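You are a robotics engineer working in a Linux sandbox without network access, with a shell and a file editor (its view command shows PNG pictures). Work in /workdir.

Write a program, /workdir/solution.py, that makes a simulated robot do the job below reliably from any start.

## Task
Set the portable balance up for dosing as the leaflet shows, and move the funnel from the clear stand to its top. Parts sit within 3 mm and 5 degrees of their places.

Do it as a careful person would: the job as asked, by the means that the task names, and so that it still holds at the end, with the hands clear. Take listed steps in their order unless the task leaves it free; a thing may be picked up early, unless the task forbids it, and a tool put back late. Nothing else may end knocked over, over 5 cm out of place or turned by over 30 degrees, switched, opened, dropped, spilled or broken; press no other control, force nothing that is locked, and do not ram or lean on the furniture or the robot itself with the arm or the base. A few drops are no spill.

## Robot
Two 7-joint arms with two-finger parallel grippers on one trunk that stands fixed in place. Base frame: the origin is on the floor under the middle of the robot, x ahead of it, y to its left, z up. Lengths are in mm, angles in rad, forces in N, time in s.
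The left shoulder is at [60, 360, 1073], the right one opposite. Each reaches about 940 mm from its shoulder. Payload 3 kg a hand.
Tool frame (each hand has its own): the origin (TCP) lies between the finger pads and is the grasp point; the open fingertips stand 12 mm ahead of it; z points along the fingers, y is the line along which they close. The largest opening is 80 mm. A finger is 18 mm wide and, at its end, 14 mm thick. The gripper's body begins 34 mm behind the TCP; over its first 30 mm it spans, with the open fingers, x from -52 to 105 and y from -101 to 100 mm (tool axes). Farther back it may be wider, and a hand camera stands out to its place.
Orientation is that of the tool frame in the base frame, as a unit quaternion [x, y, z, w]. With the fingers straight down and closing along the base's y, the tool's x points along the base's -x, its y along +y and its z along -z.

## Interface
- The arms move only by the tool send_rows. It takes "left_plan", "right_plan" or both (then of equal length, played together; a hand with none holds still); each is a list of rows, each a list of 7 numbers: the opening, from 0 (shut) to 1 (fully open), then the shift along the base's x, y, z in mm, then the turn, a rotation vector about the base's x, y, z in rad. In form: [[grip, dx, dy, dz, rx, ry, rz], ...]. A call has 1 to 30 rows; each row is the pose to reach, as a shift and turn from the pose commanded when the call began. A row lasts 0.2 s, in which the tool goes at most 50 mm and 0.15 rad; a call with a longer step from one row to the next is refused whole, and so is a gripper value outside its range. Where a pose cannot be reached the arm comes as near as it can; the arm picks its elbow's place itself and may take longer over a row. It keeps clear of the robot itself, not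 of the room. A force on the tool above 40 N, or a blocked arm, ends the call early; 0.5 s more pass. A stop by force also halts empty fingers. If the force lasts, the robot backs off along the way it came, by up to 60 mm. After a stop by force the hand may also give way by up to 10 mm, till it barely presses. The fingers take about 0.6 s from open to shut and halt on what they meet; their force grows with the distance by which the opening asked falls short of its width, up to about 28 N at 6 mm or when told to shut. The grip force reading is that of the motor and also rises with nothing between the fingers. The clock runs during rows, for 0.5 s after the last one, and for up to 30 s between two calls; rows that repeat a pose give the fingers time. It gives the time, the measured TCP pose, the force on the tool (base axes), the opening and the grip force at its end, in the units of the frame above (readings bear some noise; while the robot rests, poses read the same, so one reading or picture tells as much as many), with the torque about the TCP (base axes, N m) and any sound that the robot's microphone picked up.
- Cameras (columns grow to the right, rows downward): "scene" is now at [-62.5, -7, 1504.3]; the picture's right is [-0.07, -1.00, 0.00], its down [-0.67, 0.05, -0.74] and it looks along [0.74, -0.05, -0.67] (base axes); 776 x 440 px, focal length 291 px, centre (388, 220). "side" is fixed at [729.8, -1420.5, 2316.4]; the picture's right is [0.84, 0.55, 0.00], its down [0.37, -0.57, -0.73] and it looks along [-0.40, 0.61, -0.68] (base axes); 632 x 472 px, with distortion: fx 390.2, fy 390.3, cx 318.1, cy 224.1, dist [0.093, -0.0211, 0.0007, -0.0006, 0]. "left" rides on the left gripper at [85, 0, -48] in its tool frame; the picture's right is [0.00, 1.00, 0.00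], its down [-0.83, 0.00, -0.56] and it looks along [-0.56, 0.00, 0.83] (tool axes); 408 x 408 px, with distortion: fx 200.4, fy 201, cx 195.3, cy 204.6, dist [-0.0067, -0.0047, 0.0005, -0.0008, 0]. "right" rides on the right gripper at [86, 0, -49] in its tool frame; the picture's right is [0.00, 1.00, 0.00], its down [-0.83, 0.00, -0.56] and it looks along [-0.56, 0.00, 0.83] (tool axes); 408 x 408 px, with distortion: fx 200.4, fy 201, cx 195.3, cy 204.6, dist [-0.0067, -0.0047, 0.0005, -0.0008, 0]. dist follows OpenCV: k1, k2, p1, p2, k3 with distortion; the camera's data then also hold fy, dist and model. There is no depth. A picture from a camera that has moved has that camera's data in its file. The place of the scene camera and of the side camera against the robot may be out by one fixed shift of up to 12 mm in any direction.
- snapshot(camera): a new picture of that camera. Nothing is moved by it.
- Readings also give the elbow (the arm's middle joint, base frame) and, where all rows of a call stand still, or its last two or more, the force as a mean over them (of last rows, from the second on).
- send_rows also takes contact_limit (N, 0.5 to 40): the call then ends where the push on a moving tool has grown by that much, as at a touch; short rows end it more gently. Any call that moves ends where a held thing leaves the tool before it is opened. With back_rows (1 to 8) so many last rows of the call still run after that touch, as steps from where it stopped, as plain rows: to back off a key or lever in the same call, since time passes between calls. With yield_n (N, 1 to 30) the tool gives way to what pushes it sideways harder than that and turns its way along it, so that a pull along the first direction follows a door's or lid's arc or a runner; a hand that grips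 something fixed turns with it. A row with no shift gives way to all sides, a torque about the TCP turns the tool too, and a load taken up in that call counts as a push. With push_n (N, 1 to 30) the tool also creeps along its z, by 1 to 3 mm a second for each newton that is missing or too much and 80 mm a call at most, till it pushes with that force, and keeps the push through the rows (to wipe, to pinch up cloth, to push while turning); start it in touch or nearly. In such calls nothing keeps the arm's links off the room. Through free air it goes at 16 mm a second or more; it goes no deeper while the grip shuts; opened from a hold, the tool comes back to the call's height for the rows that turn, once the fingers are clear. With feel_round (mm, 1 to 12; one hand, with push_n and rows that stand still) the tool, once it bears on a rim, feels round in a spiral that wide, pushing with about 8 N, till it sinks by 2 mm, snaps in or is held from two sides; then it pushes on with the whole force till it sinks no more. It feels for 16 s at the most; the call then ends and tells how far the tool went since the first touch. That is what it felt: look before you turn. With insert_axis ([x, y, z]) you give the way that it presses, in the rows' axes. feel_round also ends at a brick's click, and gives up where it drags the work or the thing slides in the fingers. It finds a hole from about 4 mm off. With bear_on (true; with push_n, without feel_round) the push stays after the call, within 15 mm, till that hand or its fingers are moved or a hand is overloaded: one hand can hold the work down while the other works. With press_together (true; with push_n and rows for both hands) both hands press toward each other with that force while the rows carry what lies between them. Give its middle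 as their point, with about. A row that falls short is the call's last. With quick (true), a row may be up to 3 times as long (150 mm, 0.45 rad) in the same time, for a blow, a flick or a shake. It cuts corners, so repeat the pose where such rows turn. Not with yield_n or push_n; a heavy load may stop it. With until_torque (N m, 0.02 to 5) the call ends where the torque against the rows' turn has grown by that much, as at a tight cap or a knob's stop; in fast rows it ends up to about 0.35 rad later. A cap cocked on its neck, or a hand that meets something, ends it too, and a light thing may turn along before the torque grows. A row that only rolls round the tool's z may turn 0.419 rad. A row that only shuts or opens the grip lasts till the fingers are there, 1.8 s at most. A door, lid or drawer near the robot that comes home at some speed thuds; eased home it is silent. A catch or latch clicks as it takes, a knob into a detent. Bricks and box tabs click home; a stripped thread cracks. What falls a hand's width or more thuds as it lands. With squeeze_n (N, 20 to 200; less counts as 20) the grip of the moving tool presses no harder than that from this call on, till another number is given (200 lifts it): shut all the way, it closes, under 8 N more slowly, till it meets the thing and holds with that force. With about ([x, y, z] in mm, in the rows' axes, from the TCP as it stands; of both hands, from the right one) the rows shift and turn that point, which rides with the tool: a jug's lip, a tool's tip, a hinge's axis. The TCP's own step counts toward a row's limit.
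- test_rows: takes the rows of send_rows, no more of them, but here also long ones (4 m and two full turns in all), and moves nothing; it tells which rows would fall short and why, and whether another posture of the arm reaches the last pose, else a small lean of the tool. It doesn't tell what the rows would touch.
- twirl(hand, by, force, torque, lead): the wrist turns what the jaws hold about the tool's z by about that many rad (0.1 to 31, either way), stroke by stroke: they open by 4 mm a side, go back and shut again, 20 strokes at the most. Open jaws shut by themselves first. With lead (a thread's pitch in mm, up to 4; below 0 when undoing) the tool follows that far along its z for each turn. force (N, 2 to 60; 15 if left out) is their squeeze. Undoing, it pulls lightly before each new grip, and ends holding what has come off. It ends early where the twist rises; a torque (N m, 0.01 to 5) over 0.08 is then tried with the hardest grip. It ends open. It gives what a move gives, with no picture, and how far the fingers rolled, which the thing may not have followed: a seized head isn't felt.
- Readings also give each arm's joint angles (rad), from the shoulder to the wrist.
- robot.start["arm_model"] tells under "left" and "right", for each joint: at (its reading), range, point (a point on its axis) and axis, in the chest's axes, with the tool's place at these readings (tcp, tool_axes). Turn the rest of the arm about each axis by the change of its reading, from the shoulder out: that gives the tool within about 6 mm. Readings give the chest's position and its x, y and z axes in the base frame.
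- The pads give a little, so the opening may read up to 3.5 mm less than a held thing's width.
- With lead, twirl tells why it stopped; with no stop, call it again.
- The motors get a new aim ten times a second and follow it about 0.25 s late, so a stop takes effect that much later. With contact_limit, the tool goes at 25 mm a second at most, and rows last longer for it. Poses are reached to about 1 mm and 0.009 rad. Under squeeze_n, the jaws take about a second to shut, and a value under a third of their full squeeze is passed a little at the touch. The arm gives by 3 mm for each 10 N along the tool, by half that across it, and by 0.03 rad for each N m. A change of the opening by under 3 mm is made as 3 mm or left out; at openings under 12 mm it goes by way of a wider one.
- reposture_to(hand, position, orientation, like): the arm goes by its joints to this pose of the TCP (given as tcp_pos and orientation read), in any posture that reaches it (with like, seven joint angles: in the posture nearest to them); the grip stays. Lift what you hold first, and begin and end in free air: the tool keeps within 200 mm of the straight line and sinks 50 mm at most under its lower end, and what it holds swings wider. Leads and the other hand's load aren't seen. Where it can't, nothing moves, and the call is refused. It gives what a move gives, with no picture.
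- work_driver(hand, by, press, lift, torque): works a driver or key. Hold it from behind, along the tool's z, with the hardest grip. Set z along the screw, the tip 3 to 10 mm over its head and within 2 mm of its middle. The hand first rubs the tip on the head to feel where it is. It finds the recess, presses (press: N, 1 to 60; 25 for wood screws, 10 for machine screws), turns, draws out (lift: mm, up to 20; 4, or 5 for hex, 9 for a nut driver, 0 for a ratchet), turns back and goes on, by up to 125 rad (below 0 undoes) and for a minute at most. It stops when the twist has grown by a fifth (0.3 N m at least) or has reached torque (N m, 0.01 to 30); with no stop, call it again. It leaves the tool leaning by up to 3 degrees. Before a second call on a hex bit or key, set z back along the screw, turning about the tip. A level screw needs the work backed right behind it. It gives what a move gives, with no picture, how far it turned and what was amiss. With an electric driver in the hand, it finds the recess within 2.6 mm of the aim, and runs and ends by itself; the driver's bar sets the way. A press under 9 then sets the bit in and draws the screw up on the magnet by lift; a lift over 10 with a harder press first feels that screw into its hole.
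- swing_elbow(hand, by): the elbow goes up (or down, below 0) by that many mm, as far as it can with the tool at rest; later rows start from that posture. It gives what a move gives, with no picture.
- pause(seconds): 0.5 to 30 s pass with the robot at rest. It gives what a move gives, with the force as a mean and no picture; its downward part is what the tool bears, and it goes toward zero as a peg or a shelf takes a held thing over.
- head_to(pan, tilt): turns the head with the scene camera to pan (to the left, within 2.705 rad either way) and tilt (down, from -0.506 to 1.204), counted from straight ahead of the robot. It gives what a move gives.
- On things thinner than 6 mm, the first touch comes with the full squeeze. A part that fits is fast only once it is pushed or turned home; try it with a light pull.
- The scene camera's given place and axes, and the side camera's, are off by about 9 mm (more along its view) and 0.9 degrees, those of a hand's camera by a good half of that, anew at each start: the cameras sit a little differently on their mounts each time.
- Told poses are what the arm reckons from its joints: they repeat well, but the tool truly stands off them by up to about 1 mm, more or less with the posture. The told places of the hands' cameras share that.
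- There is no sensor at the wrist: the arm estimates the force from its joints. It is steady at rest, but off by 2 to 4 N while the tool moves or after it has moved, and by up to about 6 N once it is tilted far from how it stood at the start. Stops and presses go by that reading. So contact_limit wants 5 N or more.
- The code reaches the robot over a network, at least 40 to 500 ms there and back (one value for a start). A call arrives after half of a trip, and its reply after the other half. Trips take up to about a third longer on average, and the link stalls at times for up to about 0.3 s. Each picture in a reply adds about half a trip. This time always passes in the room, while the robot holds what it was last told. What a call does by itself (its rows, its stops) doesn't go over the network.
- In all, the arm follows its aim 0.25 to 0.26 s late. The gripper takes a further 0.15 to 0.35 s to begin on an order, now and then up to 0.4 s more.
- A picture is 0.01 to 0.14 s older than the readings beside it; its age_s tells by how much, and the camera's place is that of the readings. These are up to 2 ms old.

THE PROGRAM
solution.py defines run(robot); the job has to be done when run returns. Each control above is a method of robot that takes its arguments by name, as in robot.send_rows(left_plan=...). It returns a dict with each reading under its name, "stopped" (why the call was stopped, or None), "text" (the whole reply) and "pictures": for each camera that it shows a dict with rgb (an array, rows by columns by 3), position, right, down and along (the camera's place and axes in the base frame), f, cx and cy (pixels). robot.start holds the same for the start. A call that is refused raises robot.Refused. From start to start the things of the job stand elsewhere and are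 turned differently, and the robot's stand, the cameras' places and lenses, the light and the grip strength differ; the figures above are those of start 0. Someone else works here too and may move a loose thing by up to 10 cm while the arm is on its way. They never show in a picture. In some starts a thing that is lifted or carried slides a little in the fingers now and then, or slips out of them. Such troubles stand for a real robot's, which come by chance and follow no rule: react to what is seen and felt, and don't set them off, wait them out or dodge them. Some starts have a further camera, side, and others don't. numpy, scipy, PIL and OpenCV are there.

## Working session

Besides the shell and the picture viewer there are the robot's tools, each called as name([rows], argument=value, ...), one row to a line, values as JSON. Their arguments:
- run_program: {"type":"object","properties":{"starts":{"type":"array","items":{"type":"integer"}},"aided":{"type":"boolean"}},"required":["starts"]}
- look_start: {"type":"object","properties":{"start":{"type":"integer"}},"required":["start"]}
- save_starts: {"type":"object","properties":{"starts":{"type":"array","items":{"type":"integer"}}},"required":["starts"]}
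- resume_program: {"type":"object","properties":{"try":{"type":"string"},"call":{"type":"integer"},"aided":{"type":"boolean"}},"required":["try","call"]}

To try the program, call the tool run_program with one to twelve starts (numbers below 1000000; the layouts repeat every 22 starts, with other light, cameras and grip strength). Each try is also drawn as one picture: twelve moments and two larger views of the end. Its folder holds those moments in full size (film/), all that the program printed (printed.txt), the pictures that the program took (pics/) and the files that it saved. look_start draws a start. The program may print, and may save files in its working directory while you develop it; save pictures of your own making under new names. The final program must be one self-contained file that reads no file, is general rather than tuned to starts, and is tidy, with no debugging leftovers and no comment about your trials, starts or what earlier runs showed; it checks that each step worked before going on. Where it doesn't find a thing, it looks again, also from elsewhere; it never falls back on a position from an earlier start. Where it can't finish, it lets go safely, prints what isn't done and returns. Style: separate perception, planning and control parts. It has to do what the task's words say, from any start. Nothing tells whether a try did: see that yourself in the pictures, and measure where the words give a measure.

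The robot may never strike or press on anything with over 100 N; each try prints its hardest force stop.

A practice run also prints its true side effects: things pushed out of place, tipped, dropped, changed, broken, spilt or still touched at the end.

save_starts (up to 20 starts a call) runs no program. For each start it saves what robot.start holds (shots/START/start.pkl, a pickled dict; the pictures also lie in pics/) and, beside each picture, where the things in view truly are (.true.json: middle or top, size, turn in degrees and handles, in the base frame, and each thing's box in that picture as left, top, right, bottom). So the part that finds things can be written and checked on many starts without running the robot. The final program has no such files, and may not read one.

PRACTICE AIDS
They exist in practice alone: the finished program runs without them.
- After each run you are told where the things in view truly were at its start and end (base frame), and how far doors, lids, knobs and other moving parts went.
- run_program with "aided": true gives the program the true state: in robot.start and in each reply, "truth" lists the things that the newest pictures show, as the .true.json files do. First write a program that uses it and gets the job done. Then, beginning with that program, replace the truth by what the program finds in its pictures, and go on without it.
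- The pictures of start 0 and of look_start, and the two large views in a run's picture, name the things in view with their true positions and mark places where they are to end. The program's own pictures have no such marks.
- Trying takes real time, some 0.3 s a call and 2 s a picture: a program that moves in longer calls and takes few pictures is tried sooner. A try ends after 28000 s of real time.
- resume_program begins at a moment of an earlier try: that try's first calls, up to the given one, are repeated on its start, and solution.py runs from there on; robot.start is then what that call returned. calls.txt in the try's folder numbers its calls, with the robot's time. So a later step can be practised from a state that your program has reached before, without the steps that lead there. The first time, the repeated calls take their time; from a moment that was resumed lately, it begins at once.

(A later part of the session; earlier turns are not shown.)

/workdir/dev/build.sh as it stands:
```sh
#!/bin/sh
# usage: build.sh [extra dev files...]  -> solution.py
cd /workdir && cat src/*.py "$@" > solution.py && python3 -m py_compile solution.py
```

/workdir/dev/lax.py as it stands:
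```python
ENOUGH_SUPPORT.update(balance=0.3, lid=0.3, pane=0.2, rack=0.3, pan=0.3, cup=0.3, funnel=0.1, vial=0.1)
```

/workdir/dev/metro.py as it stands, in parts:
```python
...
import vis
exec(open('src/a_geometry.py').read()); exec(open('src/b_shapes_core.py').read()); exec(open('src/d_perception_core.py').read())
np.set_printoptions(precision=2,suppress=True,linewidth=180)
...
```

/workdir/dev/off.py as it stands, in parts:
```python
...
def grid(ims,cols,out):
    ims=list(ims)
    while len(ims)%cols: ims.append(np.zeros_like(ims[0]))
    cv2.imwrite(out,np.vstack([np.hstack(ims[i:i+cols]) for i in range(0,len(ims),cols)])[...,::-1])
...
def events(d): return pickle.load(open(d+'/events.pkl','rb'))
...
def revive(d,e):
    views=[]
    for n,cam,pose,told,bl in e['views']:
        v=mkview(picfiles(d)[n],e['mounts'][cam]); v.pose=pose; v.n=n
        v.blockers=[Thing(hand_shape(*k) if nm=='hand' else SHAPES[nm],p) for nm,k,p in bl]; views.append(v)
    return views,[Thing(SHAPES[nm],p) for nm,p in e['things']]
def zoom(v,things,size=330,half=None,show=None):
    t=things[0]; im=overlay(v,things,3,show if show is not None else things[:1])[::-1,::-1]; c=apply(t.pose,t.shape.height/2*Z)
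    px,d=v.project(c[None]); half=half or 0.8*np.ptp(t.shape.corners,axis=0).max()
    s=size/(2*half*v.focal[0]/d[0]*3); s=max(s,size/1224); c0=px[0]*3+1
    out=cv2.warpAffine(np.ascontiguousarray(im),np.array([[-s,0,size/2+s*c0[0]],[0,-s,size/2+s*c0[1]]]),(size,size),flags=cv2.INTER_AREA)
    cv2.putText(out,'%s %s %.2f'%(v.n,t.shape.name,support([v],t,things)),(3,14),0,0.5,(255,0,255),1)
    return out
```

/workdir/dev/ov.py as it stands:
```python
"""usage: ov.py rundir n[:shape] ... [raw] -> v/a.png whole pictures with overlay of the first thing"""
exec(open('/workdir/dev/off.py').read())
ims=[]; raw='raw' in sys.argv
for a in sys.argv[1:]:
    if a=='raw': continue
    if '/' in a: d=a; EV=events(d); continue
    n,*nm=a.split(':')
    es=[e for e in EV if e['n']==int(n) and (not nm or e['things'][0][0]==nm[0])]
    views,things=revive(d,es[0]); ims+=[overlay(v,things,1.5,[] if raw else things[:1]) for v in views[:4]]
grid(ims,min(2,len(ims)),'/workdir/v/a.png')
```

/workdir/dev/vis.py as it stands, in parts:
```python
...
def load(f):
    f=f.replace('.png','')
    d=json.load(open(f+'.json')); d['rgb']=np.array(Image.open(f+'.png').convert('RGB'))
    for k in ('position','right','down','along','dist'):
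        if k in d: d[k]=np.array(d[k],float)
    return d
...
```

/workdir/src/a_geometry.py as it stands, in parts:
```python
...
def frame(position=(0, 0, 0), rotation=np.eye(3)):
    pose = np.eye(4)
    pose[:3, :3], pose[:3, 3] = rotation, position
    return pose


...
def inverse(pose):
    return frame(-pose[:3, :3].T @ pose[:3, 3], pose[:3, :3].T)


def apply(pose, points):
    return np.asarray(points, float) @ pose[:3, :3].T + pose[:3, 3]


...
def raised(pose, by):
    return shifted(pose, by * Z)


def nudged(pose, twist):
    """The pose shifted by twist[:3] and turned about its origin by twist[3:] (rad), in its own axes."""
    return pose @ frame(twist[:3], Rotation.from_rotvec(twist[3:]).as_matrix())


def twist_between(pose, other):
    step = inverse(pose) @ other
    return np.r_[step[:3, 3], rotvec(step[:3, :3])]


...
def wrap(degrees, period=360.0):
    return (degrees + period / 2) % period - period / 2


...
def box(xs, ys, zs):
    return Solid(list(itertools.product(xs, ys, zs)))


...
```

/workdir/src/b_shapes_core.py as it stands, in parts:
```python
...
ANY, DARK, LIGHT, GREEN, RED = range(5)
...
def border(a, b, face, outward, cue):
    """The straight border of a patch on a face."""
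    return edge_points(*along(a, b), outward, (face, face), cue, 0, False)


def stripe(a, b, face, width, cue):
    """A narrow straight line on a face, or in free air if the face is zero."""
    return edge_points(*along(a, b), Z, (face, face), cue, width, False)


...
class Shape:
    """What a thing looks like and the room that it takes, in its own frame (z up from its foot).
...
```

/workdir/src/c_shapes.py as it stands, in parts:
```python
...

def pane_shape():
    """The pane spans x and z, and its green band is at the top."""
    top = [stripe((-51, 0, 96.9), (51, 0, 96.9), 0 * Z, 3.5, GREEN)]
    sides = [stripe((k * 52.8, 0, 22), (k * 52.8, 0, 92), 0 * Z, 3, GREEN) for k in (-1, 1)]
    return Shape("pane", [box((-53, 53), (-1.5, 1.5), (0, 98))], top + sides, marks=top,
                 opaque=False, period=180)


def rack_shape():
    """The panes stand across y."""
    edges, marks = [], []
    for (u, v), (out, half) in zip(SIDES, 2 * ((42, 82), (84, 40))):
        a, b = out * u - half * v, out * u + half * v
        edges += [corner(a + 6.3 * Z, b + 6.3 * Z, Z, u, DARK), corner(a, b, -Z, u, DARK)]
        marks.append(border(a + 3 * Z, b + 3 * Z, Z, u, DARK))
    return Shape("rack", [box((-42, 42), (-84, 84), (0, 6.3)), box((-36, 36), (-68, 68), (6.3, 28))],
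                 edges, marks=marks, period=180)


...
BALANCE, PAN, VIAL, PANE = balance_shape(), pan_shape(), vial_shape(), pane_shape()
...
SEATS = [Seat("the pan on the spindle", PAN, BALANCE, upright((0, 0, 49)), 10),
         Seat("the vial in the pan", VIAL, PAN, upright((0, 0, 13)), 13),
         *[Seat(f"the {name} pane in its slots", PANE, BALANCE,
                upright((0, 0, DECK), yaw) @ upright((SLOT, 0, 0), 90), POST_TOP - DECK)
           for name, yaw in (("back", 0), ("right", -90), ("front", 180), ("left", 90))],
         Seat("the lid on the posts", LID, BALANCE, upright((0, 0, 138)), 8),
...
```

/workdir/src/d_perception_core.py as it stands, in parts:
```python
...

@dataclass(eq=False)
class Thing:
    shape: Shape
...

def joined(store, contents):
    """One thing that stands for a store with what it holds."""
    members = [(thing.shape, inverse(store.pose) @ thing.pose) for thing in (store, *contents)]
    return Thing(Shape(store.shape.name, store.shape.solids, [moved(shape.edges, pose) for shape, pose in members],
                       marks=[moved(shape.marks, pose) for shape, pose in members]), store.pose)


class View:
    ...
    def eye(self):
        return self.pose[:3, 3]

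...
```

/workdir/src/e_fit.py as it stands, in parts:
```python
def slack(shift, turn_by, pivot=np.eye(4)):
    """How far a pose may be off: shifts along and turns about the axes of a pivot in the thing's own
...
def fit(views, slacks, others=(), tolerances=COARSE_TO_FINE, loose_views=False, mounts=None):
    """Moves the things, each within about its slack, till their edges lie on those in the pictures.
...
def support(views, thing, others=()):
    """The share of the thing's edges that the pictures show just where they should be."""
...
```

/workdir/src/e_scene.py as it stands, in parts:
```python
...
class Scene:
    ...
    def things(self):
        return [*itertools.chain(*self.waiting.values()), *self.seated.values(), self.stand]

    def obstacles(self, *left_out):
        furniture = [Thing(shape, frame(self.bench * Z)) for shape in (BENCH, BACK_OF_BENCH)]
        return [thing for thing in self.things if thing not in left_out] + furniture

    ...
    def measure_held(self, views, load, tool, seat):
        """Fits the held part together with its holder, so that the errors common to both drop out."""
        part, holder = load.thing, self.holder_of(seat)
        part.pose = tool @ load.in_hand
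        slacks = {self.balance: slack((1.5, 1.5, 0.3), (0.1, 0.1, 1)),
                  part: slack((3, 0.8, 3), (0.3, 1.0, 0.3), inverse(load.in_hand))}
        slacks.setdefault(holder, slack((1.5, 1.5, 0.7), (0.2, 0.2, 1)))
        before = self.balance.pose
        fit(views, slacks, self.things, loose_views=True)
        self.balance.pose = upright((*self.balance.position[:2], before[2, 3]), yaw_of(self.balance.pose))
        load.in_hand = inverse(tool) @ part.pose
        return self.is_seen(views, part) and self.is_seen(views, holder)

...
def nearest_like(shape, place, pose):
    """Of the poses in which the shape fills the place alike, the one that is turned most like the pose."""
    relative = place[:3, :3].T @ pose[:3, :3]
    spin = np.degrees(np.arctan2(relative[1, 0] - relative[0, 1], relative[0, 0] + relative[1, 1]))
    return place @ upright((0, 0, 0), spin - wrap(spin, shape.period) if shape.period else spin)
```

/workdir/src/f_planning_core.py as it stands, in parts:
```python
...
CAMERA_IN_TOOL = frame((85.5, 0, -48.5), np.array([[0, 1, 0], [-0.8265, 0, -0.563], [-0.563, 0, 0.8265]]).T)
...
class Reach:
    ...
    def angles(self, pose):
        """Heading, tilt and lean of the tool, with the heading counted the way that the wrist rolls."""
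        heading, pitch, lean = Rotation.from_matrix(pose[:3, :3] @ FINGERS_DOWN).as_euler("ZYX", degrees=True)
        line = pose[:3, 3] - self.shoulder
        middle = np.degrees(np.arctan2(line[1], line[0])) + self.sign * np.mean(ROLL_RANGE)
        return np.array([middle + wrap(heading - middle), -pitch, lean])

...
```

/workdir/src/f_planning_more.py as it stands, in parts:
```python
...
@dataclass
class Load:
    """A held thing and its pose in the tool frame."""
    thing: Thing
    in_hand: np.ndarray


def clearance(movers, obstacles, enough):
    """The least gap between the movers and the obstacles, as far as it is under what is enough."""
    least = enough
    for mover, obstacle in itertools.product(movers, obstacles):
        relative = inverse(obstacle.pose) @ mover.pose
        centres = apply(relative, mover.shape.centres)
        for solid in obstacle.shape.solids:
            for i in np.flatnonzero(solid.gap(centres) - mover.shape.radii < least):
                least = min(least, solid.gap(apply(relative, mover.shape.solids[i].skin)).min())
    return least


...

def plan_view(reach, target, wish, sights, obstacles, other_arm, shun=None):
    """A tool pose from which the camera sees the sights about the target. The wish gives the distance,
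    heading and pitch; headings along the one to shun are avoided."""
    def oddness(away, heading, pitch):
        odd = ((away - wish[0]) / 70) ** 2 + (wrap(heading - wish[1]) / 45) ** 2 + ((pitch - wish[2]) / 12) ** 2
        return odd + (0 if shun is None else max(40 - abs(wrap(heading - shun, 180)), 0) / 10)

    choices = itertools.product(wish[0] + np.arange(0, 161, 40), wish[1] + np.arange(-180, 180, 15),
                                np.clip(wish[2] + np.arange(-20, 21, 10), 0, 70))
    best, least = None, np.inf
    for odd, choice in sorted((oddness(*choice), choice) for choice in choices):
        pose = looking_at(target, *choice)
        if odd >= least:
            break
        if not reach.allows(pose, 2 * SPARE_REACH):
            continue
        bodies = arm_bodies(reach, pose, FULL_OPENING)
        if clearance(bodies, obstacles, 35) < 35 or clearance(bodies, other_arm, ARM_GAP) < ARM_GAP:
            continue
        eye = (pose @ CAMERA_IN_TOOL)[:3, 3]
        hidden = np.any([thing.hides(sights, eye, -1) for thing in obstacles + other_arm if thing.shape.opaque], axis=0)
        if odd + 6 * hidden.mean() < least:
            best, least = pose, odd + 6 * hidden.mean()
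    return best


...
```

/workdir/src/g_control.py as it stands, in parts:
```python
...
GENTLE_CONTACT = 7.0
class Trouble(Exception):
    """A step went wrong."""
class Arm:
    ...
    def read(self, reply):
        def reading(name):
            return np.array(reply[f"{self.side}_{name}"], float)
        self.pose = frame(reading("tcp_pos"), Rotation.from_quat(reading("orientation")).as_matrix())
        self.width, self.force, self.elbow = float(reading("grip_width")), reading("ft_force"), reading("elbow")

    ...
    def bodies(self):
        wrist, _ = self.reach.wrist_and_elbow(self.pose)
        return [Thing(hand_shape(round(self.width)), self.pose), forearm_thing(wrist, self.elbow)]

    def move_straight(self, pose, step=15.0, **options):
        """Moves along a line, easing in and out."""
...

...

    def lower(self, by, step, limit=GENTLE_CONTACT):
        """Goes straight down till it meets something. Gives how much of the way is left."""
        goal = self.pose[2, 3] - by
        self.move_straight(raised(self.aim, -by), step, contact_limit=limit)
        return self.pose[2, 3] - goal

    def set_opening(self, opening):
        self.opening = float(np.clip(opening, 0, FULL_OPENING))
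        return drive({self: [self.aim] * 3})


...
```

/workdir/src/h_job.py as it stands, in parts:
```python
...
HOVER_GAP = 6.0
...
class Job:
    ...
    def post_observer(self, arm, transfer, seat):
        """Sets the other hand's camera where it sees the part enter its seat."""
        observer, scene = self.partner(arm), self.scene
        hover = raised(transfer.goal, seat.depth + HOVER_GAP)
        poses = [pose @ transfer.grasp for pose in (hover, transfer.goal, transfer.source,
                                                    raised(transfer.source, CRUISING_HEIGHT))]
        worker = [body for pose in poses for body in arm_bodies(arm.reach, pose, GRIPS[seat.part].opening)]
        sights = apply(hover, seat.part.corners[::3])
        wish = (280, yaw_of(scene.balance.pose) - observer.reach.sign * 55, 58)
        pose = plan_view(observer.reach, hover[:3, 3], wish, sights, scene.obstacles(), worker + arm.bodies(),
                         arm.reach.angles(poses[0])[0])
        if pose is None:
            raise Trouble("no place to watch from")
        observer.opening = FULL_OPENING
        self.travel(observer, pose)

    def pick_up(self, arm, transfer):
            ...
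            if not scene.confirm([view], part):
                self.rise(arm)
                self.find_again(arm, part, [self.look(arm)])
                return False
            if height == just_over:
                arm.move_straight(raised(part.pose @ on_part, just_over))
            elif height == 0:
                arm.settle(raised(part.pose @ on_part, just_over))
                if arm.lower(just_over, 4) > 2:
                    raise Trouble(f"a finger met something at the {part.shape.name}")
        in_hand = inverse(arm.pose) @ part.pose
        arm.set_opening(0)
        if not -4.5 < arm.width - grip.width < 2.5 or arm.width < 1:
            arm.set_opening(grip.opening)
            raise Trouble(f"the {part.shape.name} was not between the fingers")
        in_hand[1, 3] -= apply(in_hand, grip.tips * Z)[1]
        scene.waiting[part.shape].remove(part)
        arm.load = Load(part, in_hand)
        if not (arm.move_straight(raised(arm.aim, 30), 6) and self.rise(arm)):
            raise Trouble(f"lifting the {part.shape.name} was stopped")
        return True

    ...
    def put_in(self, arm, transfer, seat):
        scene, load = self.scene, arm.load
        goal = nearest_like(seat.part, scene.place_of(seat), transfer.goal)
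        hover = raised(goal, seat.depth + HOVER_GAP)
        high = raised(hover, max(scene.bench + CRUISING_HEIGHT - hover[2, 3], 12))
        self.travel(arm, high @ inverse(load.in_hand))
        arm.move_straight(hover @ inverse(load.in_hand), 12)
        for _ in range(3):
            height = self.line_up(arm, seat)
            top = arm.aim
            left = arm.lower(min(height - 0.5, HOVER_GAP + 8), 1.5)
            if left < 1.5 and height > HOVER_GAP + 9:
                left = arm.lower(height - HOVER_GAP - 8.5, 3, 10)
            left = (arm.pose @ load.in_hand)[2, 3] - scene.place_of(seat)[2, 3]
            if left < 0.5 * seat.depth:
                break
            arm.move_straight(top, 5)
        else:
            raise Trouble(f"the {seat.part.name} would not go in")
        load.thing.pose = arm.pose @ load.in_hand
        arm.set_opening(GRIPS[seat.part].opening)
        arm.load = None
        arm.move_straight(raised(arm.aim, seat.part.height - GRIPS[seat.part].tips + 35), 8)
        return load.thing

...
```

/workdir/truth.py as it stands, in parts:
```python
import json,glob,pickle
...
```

View /workdir/v/a.png

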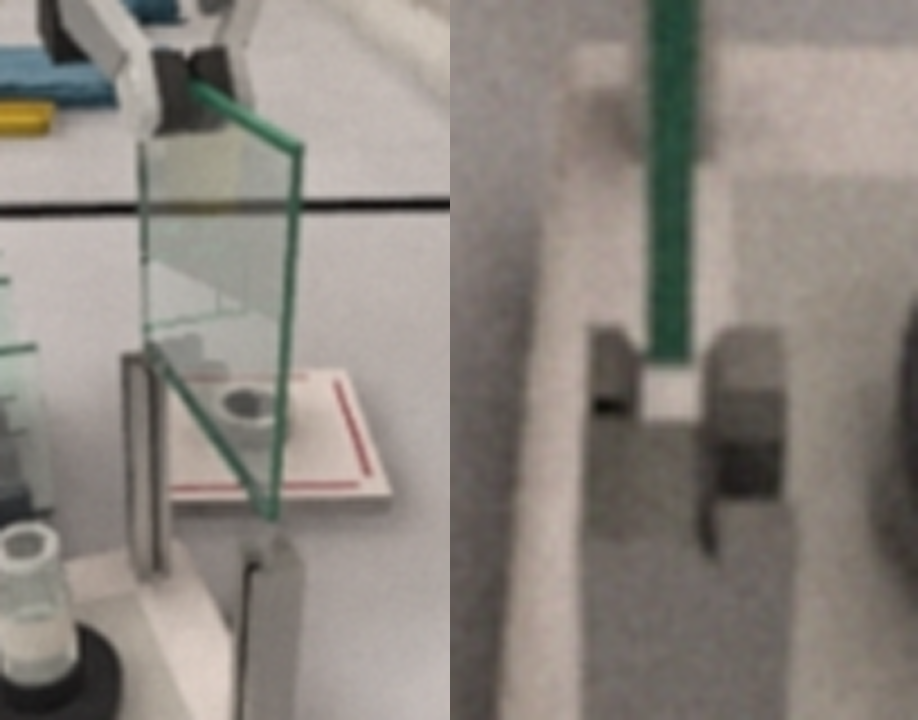

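```bash
cd /workdir && python3 - <<'EOF'
p='src/c_shapes.py'; s=open(p).read()
a=s.index('def pane_shape'); b=s.index('def rack_shape')
s=s[:a]+'''def pane_shape():
    """The pane spans x and z, and its edges are green."""
    bottom, top = (stripe((-51, 0, z), (51, 0, z), 0 * Z, 3.5, GREEN) for z in (1.1, 96.9))
    sides = [stripe((k * 52.8, 0, 5), (k * 52.8, 0, 93), 0 * Z, 2.5, GREEN) for k in (-1, 1)]
    return Shape("pane", [box((-53, 53), (-1.5, 1.5), (0, 98))], [bottom, top, *sides], marks=[top],
                 opaque=False, period=180)


'''+s[b:]
open(p,'w').write(s)
p='src/f_planning_more.py'; s=open(p).read()
a=s.index('def plan_view'); b=s.index('    best, least = None, np.inf')
s=s[:a]+'''def plan_view(reach, target, crossing, sights, obstacles, other_arm):
    """A tool pose from which the camera sees the sights about the target, looking well across the
    heading that is given as crossing."""
    def oddness(away, heading, pitch):
        return (((away - 260) / 90) ** 2 + ((pitch - 58) / 14) ** 2 + ((heading + reach.sign * 50) / 70) ** 2
                + ((abs(wrap(heading - crossing, 180)) - 60) / 15) ** 2)

    choices = itertools.product(range(260, 461, 40), -reach.sign * np.arange(-30, 151, 10), range(38, 70, 10))
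'''+s[b:]
open(p,'w').write(s)
p='src/h_job.py'; s=open(p).read()
a=s.index('        wish = (280'); b=s.index('        if pose is None:\n            raise Trouble("no place to watch')
s=s[:a]+'''        pose = plan_view(observer.reach, hover[:3, 3], arm.reach.angles(poses[0])[0], sights, scene.obstacles(),
                         worker + arm.bodies())
'''+s[b:]
open(p,'w').write(s)
EOF
dev/build.sh dev/lax.py dev/trace.py && echo ok
```

```text
ok
```

run_program(starts=[1], aided=true)

```text
start 1: the program ran to its end; ended at 265 s after 166 calls; force stops 0; side effects: dose pane2 is still touched; picture: runs/016_start1/film.png
truly, at the start (base frame, mm): black vial pan middle [615.0, -124.0, 738.0], turned -93.0 degrees; dosing vial middle [635.0, -288.0, 753.0], turned -89.0 degrees; glass pane middle [684.0, 237.0, 782.0], turned 15.0 degrees; glass pane middle [695.0, 199.0, 782.0], turned 15.0 degrees; glass pane middle [705.0, 160.0, 782.0], turned 15.0 degrees; glass pane middle [716.0, 122.0, 782.0], turned 15.0 degrees; shield lid middle [879.0, 203.0, 740.0], turned -91.0 degrees; black funnel cup middle [870.0, -246.0, 810.0], turned -120.0 degrees; powder funnel middle [835.0, -306.0, 795.0], turned -120.0 degrees; pane rack middle [700.0, 180.0, 739.0], turned -75.0 degrees; clear stand middle [852.0, -277.0, 767.0], turned -120.0 degrees; portable balance middle [780.0, -50.0, 798.0], turned -90.0 degrees
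truly, at the end (base frame, mm): black vial pan middle [779.0, -25.0, 787.0], turned -77.0 degrees; dosing vial middle [779.0, -25.0, 816.0], turned -68.0 degrees; glass pane middle [684.0, 237.0, 782.0], turned 15.0 degrees; glass pane middle [695.0, 199.0, 782.0], turned 15.0 degrees; glass pane middle [834.0, -8.0, 925.0], turned -72.0 degrees; glass pane middle [716.0, 121.0, 782.0], turned 15.0 degrees; shield lid middle [879.0, 203.0, 740.0], turned -91.0 degrees; black funnel cup middle [870.0, -246.0, 810.0], turned -120.0 degrees; powder funnel middle [835.0, -306.0, 795.0], turned -120.0 degrees; portable balance middle [749.0, -33.0, 798.0], turned -73.0 degrees; pane rack middle [700.0, 179.0, 739.0], turned -75.0 degrees; clear stand middle [852.0, -277.0, 767.0], turned -120.0 degrees; leaflet middle [1113.0, -57.0, 858.0], turned -100.0 degrees
Stopped: the pane would not go in
```

```bash
cd /workdir && awk '/back pane in its slots/{f=1} f' runs/016_start1/log.txt | cut -c1-170 | sed 's/ \[[0-9.]*s\]//' | grep -v 'rows l [234] \|TEXT\|rack' | sed -n '2p;10,70p'; n=$(grep 'measure_held pane' runs/016_start1/log.txt | head -1 | cut -d' ' -f1); python3 dev/ov.py runs/016_start1 $n:pane
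```

```text
123 plan_view [ 694.1 -124.3  997.1] [40.  33.7 -0. ]
133    rows l 8 [ 0.  0. 30.] g0  -> [691.2 154.7 858.6] f [-0.2  0.2 -2.7] w 2.5 t 225.6 q7 0.38
134    rows l 9 [  0.    0.  127.3] g0  -> [690.8 154.5 986.2] f [ 1.   0.8 -2.3] w 2.5 t 228.1 q7 0.40
135    rows l 24 [ 136.5 -149.7   -0. ] g0  -> [827.4   4.5 986.5] f [-0.1  0.5 -2.5] w 2.5 t 233.8 q7 -1.27
138 is_seen pane True (830.8 -11.7 878.4 y-73.5 l0.4) 0.58 0.31 TRUE [832.0, -10.0, 927.0] err [-1.  -1.3  0.4] yaw -72.0 tilt 0
138 is_seen balance True (777.7 -25.1 725.4 y16.3 l0.0) 0.70 0.76 TRUE [749.0, -33.0, 798.0] err [-0.1 -0.5  0.4] yaw -73.0 tilt 0
138 measure_held pane True off seat [  2.   -2.3 107.3  -0.2  -0.4   0.2]
143 is_seen pane True (831.8 -9.6 877.3 y-73.6 l0.3) 0.59 0.31 TRUE [834.0, -8.0, 926.0] err [-1.9 -1.5  0.3] yaw -72.0 tilt 1
143 is_seen balance True (777.7 -25.2 725.4 y16.3 l0.0) 0.69 0.76 TRUE [749.0, -33.0, 798.0] err [-0.1 -0.6  0.4] yaw -73.0 tilt 0
143 measure_held pane True off seat [  0.3  -0.7 106.2  -0.3   0.    0.1]
144    rows l 12 [  0.   0. -14.] g0 {'contact_limit': 7.0} -> [828.8   6.2 959.5] f [-0.4 -0.1 -0.8] w 2.5 t 243.4 q7 -1.30
145    rows l 5 [ 0.  0. 14.] g0  -> [829.5   6.9 972.5] f [-0.4  0.  -3.4] w 2.5 t 245.1 q7 -1.27
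147 is_seen pane True (831.8 -8.3 877.4 y-73.6 l0.5) 0.59 0.31 TRUE [834.0, -8.0, 926.0] err [-2.  -0.7  0.3] yaw -72.0 tilt 1
147 is_seen balance True (777.6 -25.1 725.4 y16.3 l0.0) 0.69 0.76 TRUE [749.0, -33.0, 798.0] err [-0.2 -0.5  0.4] yaw -73.0 tilt 0
147 measure_held pane True off seat [ -0.9  -0.4 106.2  -0.1   0.5   0.1]
152 is_seen pane True (832.6 -9.9 877.1 y-73.7 l0.4) 0.59 0.30 TRUE [834.0, -8.0, 926.0] err [-1.7 -1.8  0.1] yaw -72.0 tilt 0
152 is_seen balance True (777.4 -25.4 725.4 y16.2 l0.0) 0.65 0.76 TRUE [749.0, -33.0, 798.0] err [-0.4 -0.8  0.4] yaw -73.0 tilt 0
152 measure_held pane True off seat [  0.5   0.2 105.9   0.3  -0.2   0.1]
153    rows l 12 [  0.   0. -14.] g0 {'contact_limit': 7.0} -> [829.8   6.9 966.4] f [-0.6  0.8  0.4] w 2.5 t 252.7 q7 -1.30 STOP stopped in row 9 (left hand): the force 
156 is_seen pane True (832.0 -10.8 876.3 y-74.0 l0.1) 0.60 0.32 TRUE [834.0, -9.0, 925.0] err [-1.9 -1.9  0.3] yaw -72.0 tilt 1
156 is_seen balance True (777.5 -25.2 725.4 y16.3 l0.0) 0.70 0.75 TRUE [749.0, -33.0, 798.0] err [-0.3 -0.7  0.4] yaw -73.0 tilt 0
156 measure_held pane True off seat [  1.5  -0.8 105.2  -0.1   0.1  -0.3]
161 is_seen pane True (832.1 -10.3 877.5 y-74.1 l0.2) 0.59 0.30 TRUE [834.0, -9.0, 926.0] err [-1.8 -1.1  0.5] yaw -72.0 tilt 0
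161 is_seen balance True (777.5 -25.3 725.4 y16.3 l0.0) 0.68 0.76 TRUE [749.0, -33.0, 798.0] err [-0.3 -0.7  0.4] yaw -73.0 tilt 0
161 measure_held pane True off seat [  0.9  -0.5 106.4  -0.2  -0.1  -0.4]
164 is_seen pane True (832.3 -9.0 877.2 y-73.5 l0.2) 0.58 0.31 TRUE [834.0, -8.0, 926.0] err [-1.6 -0.8  0.2] yaw -72.0 tilt 0
164 is_seen balance True (777.6 -25.5 725.4 y16.2 l0.0) 0.65 0.76 TRUE [749.0, -33.0, 798.0] err [-0.2 -0.9  0.4] yaw -73.0 tilt 0
164 measure_held pane True off seat [ -0.6   0.1 106.1  -0.1  -0.1   0.3]
165    rows l 12 [  0.   0. -14.] g0 {'contact_limit': 7.0} -> [830.2   7.7 966.4] f [-1.   0.2 -1.9] w 2.5 t 263.6 q7 -1.29 STOP stopped in row 11 (left hand): the force
166 TROUBLE the pane would not go in
```

View /workdir/v/a.png

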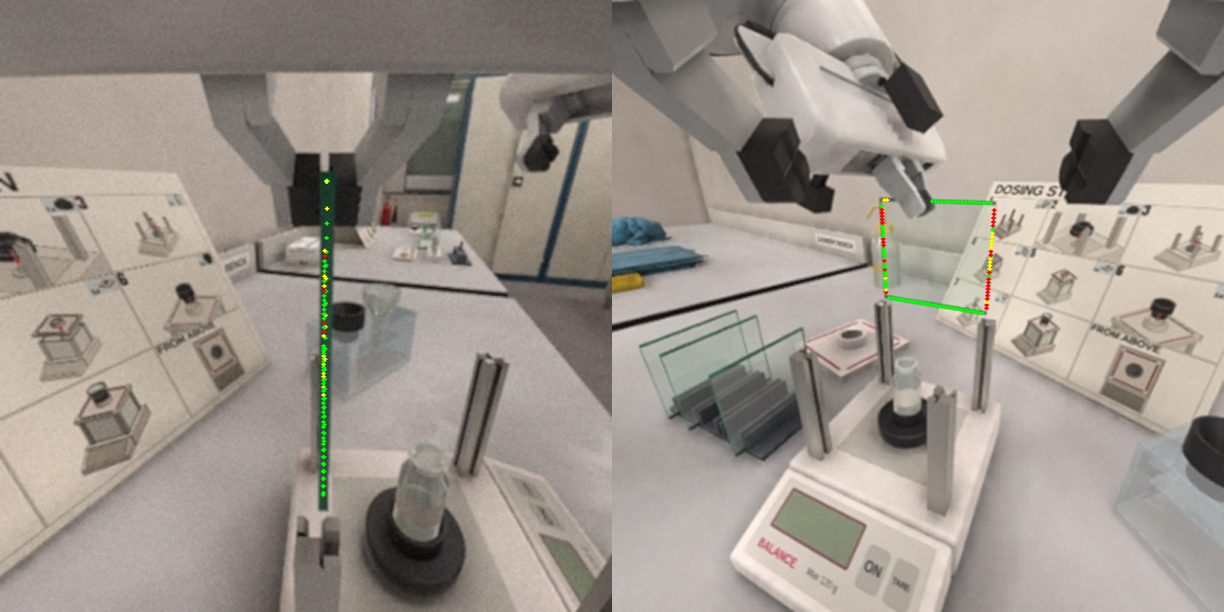

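```bash
cd /workdir && python3 - <<'EOF'
p='src/c_shapes.py'; s=open(p).read()
a=s.index('def pane_shape'); b=s.index('def rack_shape')
s=s[:a]+'''def pane_shape():
    """The pane spans x and z. Its green edges show from outside, and through the glass from either side."""
    edges = []
    for k, z in ((-1, 1.1), (1, 96.9)):
        edges += [stripe((-51, 0, z), (51, 0, z), face, 3.5, GREEN) for face in (k * Z, Y, -Y)]
        edges += [stripe((k * 52.8, 0, 5), (k * 52.8, 0, 93), face, 2.5, GREEN) for face in (k * X, Y, -Y)]
        edges += 4 * [border((j * 53, 0, z - 1), (j * 53, 0, z + 1), face, j * X, GREEN)
                      for j in (-1, 1) for face in (Y, -Y)]
    top = stripe((-51, 0, 96.9), (51, 0, 96.9), Z, 3.5, GREEN)
    return Shape("pane", [box((-53, 53), (-1.5, 1.5), (0, 98))], edges, marks=[top], opaque=False, period=180)


'''+s[b:]
open(p,'w').write(s)
p='src/f_planning_more.py'; s=open(p).read()
s=s.replace("180)) - 60) / 15) ** 2)","180)) - 52) / 12) ** 2)")
open(p,'w').write(s)
EOF
cat > dev/t_held.py <<'EOF'
exec(open('/workdir/dev/off.py').read())
d=sys.argv[1]; EV=events(d); ims=[]
for n in map(int,sys.argv[2:]):
    e=[e for e in EV if e['n']==n][0]; views,things=revive(d,e)
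    for v in views: v.pose=v.told@e['mounts'][v.camera]
    part=things[0]; bal=[t for t in things if t.shape is BALANCE][0]
    tool=views[0].told@inverse(CAMERA_IN_TOOL)
    ih=inverse(tool)@part.pose
    print('in hand y axis',ih[:3,1].round(3), 'y of top',apply(ih,90*Z)[1].round(2))
    p0=part.pose
    fit(views,{bal:slack((1.5,1.5,.3),(.1,.1,1)),part:slack((3,.8,3),(.3,1,.3),inverse(ih))},things,loose_views=True)
    print(n,twist_between(bal.pose@SEATS[2].pose,nearest_like(PANE,part.pose,bal.pose@SEATS[2].pose))*[1,1,1,57,57,57],(part.pose-p0)[:3,3],[round(support([v],part,things),2) for v in views], (views[0].pose@inverse(CAMERA_IN_TOOL)@np.eye(4))[:3,3]-tool[:3,3])
    ims+=[zoom(v,things,500,90) for v in views]
grid(ims[:2],2,'v/a.png')
EOF
python3 dev/t_held.py runs/016_start1 138 143 152 164; grep -n 'calibrate' runs/016_start1/log.txt | cut -c1-200; sed -n '/^14[0-4] .*rows/p' runs/016_start1/log.txt | cut -c1-150
```

```text
in hand y axis [-0.01  1.    0.01] y of top -0.74
138 [ -2.02   2.1  107.27   0.13   0.33   0.25] [-0.06 -0.12 -0.1 ] [np.float64(0.59), np.float64(0.29)] [0.22 5.15 8.47]
in hand y axis [-0.02  1.    0.01] y of top -1.42
143 [ -0.48   0.48 106.24   0.27  -0.13   0.13] [ 0.12 -0.17  0.  ] [np.float64(0.64), np.float64(0.31)] [0.09 5.01 8.26]
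in hand y axis [-0.02  1.    0.01] y of top -1.63
152 [  0.06  -0.38 106.09  -0.31  -0.1    0.1 ] [-0.09  0.51  0.03] [np.float64(0.62), np.float64(0.29)] [0.15 5.08 8.61]
in hand y axis [-0.03  1.    0.01] y of top -1.95
164 [  0.31  -0.18 106.22   0.14  -0.03   0.34] [ 0.06 -0.24  0.01] [np.float64(0.63), np.float64(0.31)] [0.05 5.12 8.65]
25:26 calibrate 725.5 [array([ 1.8,  6.2, -7.3,  0.2,  0.3,  0. ]), array([ 1.2,  2.1,  3.7,  0.1,  0.3, -0.4])] [12.6s]
140    rows l 3 [-0.  -0.3  0.2] g0  -> [828.9   7.1 972.4] f [-0.6 -0.9 -1.9] w 2.5 t 238.4 q7 -1.29
141    rows l 3 [ 0.1 -0.2  0.2] g0  -> [829.1   6.7 972. ] f [-0.4 -0.2 -2.8] w 2.5 t 239.7 q7 -1.27
144    rows l 12 [  0.   0. -14.] g0 {'contact_limit': 7.0} -> [828.8   6.2 959.5] f [-0.4 -0.1 -0.8] w 2.5 t 243.4 q7 -1.30
```

View /workdir/v/a.png

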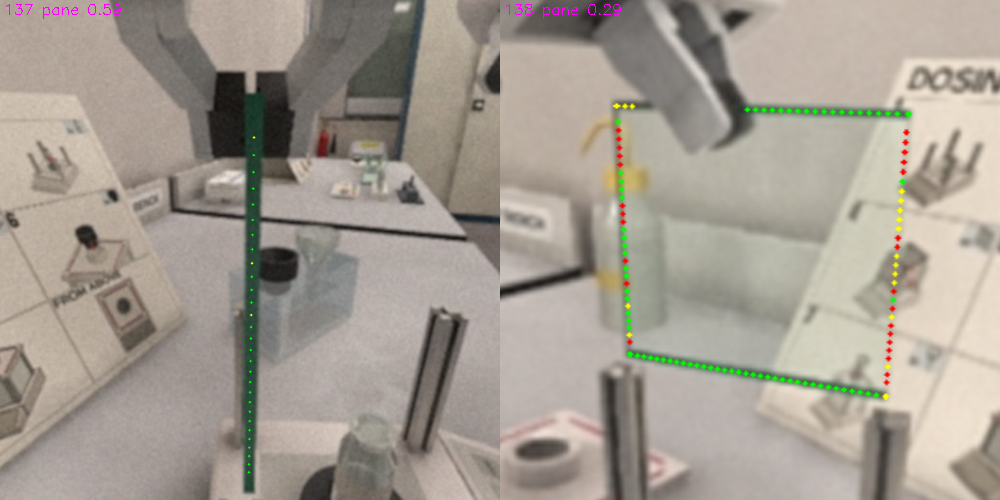

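```bash
cd /workdir && python3 - <<'EOF'
p='src/f_planning_more.py'; s=open(p).read()
a=s.index('@dataclass\nclass Load'); b=s.index('def clearance')
s=s[:a]+s[b:]
open(p,'w').write(s)
p='src/d_perception_core.py'; s=open(p).read()
s=s.replace('''def joined(store''','''class Load:
    """A held thing and its pose in the tool frame."""

    def __init__(self, thing, meant, in_hand):
        self.thing, self.meant, self.in_hand = thing, meant, in_hand
        self.square_to_pads()

    def square_to_pads(self):
        """The pads centre the thing, and let it slide and swivel only in their own plane."""
        slip = twist_between(np.eye(4), self.in_hand @ inverse(self.meant))
        self.in_hand = nudged(np.eye(4), slip * (1, 0, 1, 0, 1, 0)) @ self.meant


def joined(store''')
open(p,'w').write(s)
p='src/e_scene.py'; s=open(p).read()
s=s.replace("        part.pose = tool @ load.in_hand\n","        load.square_to_pads()\n        part.pose = tool @ load.in_hand\n")
s=s.replace("slack((3, 0.8, 3), (0.3, 1.0, 0.3), inverse(load.in_hand))","slack((3, 0.5, 3), (0.2, 1.0, 0.15), inverse(load.in_hand))")
open(p,'w').write(s)
p='src/g_control.py'; s=open(p).read()
a=s.index('    def lower('); b=s.index('    def set_opening')
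s=s[:a]+'''    def lower(self, by, step, limit=GENTLE_CONTACT):
        """Goes straight down. Tells whether it got there without meeting anything."""
        return self.move_straight(raised(self.aim, -by), step, contact_limit=limit)

'''+s[b:]
open(p,'w').write(s)
p='src/h_job.py'; s=open(p).read()
s=s.replace("if arm.lower(just_over, 4) > 2:","if not arm.lower(just_over, 4):")
s=s.replace("        in_hand[1, 3] -= apply(in_hand, grip.tips * Z)[1]\n","")
s=s.replace("Load(part, in_hand)","Load(part, inverse(on_part), in_hand)")
s=s.replace('''            left = arm.lower(min(height - 0.5, HOVER_GAP + 8), 1.5)
            if left < 1.5 and height > HOVER_GAP + 9:
                left = arm.lower(height - HOVER_GAP - 8.5, 3, 10)
''','''            if arm.lower(min(height - 0.5, HOVER_GAP + 8), 1.5) and height > HOVER_GAP + 9:
                arm.lower(height - HOVER_GAP - 8.5, 3, 10)
''')
open(p,'w').write(s)
EOF
dev/build.sh dev/lax.py dev/trace.py && echo ok
```

```text
ok
```

run_program(starts=[1], aided=true)

```text
start 1: the program ran to its end; ended at 400 s after 219 calls; force stops 0; side effects: none; picture: runs/017_start1/film.png
truly, at the start (base frame, mm): black vial pan middle [615.0, -124.0, 738.0], turned -93.0 degrees; dosing vial middle [635.0, -288.0, 753.0], turned -89.0 degrees; glass pane middle [684.0, 237.0, 782.0], turned 15.0 degrees; glass pane middle [695.0, 199.0, 782.0], turned 15.0 degrees; glass pane middle [705.0, 160.0, 782.0], turned 15.0 degrees; glass pane middle [716.0, 122.0, 782.0], turned 15.0 degrees; shield lid middle [879.0, 203.0, 740.0], turned -91.0 degrees; black funnel cup middle [870.0, -246.0, 810.0], turned -120.0 degrees; powder funnel middle [835.0, -306.0, 795.0], turned -120.0 degrees; pane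 rack middle [700.0, 180.0, 739.0], turned -75.0 degrees; clear stand middle [852.0, -277.0, 767.0], turned -120.0 degrees; portable balance middle [780.0, -50.0, 798.0], turned -90.0 degrees
truly, at the end (base frame, mm): black vial pan middle [778.0, -25.0, 787.0], turned -76.0 degrees; dosing vial middle [778.0, -24.0, 816.0], turned -72.0 degrees; glass pane middle [723.0, -42.0, 820.0], turned -73.0 degrees; glass pane middle [794.0, -80.0, 820.0], turned 17.0 degrees; glass pane middle [832.0, -8.0, 820.0], turned -74.0 degrees; glass pane middle [761.0, 29.0, 820.0], turned -163.0 degrees; shield lid middle [778.0, -24.0, 880.0], turned -163.0 degrees; black funnel cup middle [870.0, -246.0, 810.0], turned -120.0 degrees; powder funnel middle [835.0, -306.0, 795.0], turned -120.0 degrees; portable balance middle [749.0, -33.0, 798.0], turned -73.0 degrees; pane rack middle [700.0, 178.0, 739.0], turned -75.0 degrees; clear stand middle [852.0, -277.0, 767.0], turned -120.0 degrees; leaflet middle [1113.0, -57.0, 858.0], turned -100.0 degrees
Stopped: the cup or its place is out of reach
```

```bash
cd /workdir && awk '/back pane in its slots/{f=1} f' runs/017_start1/log.txt | cut -c1-190 | sed 's/ \[[0-9.]*s\]//; s/ t [0-9.]* q7/ q7/; s/{.contact_limit.: /{/' | grep -v 'TEXT\|is_seen rack\|is_seen bal' | grep 'choose\|plan_view\|measure\|{\|is_seen lid\|STOP'
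```

```text
93 choose_transfer the back pane in its slots left cost 3.7 grasp [-14.   0.  95.] pick [15. 35.  0.] spare 218 place [-73.7  35.   -0. ] spare 27
93 plan_view [ 789.4 -124.1 1005.6] [70.  23.7  0. ]
100    rows l 10 [  0.   0. -28.] g20 {7.0} -> [690.7 154.7 828.8] f [0.3 0.1 0.9] w 19.7 q7 0.55
108 measure_held pane True off seat [-0.9 -0.7 97.3  0.2 -0.1  0. ]
112 measure_held pane True off seat [  0.3   0.7 105.8   0.2  -0.5  -0. ]
113    rows l 12 [  0.   0. -14.] g0 {7.0} -> [829.5   3.5 968.4] f [-0.9  0.6 -2.6] w 2.2 q7 -1.17
114    rows l 30 [  0.    0.  -85.4] g0 {10} -> [828.9   3.6 882.5] f [-1.3  0.  -0.9] w 2.2 q7 -1.24
115    rows l 3 [ 0.   0.  -5.9] g0 {10} -> [828.7   3.8 876.5] f [-1.3  0.7 -0.9] w 2.2 q7 -1.24
119 measure_seated the back pane in its slots [0.4 0.3] [-0.   0.4  0.3  0.2 -0.  -0.1]
119 choose_transfer the right pane in its slots left cost 3.4 grasp [-14.   0.  95.] pick [14.9 35.   0. ] spare 241 place [16.3 35.  -0. ] spare 28
119 plan_view [ 706.3 -319.1 1027.4] [70.  33.7  0. ]
127    rows l 10 [  0.   0. -28.] g20 {7.0} -> [680.3 193.8 829.1] f [-0.6  2.3 -0.8] w 20.2 q7 0.18
135 measure_held pane True off seat [  0.6   0.1 106.    0.   -0.1   0.2]
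136    rows l 12 [  0.   0. -14.] g0 {7.0} -> [779.4 -84.3 959. ] f [ 0.   1.6 -1.1] w 2.5 q7 0.81
137    rows l 30 [  0.    0.  -85.6] g0 {10} -> [780.1 -84.1 873.3] f [-1.5  0.5 -1.2] w 2.5 q7 0.84
138    rows l 3 [ 0.   0.  -5.9] g0 {10} -> [780.  -83.8 867.8] f [-0.7  0.4 -0.8] w 2.5 q7 0.84
142 measure_seated the right pane in its slots [1.  1.4] [ 0.1  1.9 -0.6  1.4 -0.3  0.1]
142 choose_transfer the front pane in its slots left cost 0.3 grasp [-0.3  0.  92.7] pick [15.3  5.   0. ] spare 186 place [-73.7   5.    0. ] spare 46
142 plan_view [ 559.3 -236.5 1027.4] [50.  33.7  0. ]
151    rows l 10 [  0.   0. -28.] g20 {7.0} -> [685.  236.  827.4] f [0.3 0.5 1.4] w 20.5 q7 0.01
159 measure_held pane True off seat [ -0.3  -1.2 107.6  -0.1   0.1   0.2]
164 measure_held pane True off seat [ -0.4   0.1 105.8  -0.2   0.2   0.2]
165    rows l 12 [  0.   0. -14.] g0 {7.0} -> [723.5 -41.1 955.7] f [ 0.8  1.2 -0.4] w 2.4 q7 -0.95
166    rows l 30 [  0.    0.  -85.4] g0 {10} -> [723.6 -41.5 870.2] f [0.  0.1 0.9] w 2.4 q7 -0.99
167    rows l 3 [ 0.   0.  -5.9] g0 {10} -> [723.6 -41.7 864.7] f [-0.7  0.   0.4] w 2.4 q7 -0.99
171 measure_seated the front pane in its slots [1.3 2. ] [ 0.   2.9 -0.4  1.9 -0.3 -0.2]
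171 choose_transfer the left pane in its slots left cost 0.8 grasp [ 0.6  0.  93.4] pick [ 15. -10.   0.] spare 77 place [-163.6  -10.    -0. ] spare 57
171 plan_view [ 674.9 -209.7 1027.4] [70.  33.7  0. ]
178    rows l 10 [  0.   0. -28.] g20 {7.0} -> [717.1 120.1 827.6] f [ 0.1 -0.8  0.7] w 20.4 q7 0.23
187 measure_held pane True off seat [ -0.4   0.4 105.9   0.1   0.4   0.2]
188    rows l 12 [  0.   0. -14.] g0 {7.0} -> [761.3  29.6 956.9] f [ 0.7  0.7 -0.7] w 2.4 q7 -2.46
189    rows l 30 [  0.    0.  -85.5] g0 {10} -> [760.9  29.5 872.1] f [0.2 0.1 0.1] w 2.4 q7 -2.46
190    rows l 3 [ 0.   0.  -5.9] g0 {10} -> [760.8  29.4 866. ] f [0.4 0.7 0.1] w 2.4 q7 -2.46
194 measure_seated the left pane in its slots [0.5 0.8] [ 0.2 -0.9 -0.3 -0.7 -0.1  0.2]
194 choose_transfer the lid on the posts left cost 1.2 grasp [-0.4 -1.4 30.2] pick [-16.4  25.    0. ] spare 33 place [ 1.2 25.   0. ] spare 62
194 plan_view [ 638.1 -192.3 1012.4] [50.  33.7  0. ]
197 is_seen lid True (878.5 202.5 725.8 y-1.4 l0.0) 0.87 TRUE [879.0, 203.0, 740.0] err [-0.5 -0.5  0.3] yaw -91.0 tilt 0
199 is_seen lid True (878.4 202.1 725.8 y-1.4 l0.0) 0.65 TRUE [879.0, 203.0, 740.0] err [-0.6 -0.9  0.3] yaw -91.0 tilt 0
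201    rows l 8 [  0.    0.  -23.5] g70 {7.0} -> [876.9 202.6 756.1] f [-1.1  0.8 -1.3] w 69.6 q7 -0.52
202 is_seen lid True (878.5 202.2 725.8 y-1.3 l0.0) 0.52 TRUE [879.0, 203.0, 740.0] err [-0.5 -0.8  0.3] yaw -91.0 tilt 0
209 is_seen lid True (777.3 -26.8 878.1 y-73.5 l0.3) 0.62 0.64 TRUE [777.0, -26.0, 892.0] err [ 0.3 -0.7  0.6] yaw -163.0 tilt 0
209 measure_held lid True off seat [ 1.2 -0.8 14.4 -0.  -0.3  0.1]
214 is_seen lid True (778.1 -24.8 877.5 y-73.4 l0.3) 0.59 0.63 TRUE [778.0, -24.0, 892.0] err [ 0.1 -0.7 -0. ] yaw -163.0 tilt 0
214 measure_held lid True off seat [-0.3  0.5 13.8 -0.1 -0.3  0.2]
215    rows l 11 [  0.    0.  -13.3] g0 {7.0} -> [778.2 -22.1 895.8] f [-1.6  0.5  2. ] w 48.1 q7 -1.45
219 is_seen lid True (777.7 -24.6 865.9 y-73.6 l0.1) 0.65 0.63 TRUE [778.0, -24.0, 880.0] err [-0.3 -0.6  0.4] yaw -163.0 tilt 0
219 measure_seated the lid on the posts [2.3 0.1] [-0.8  0.2  2.2  0.1  0.   0. ]
```

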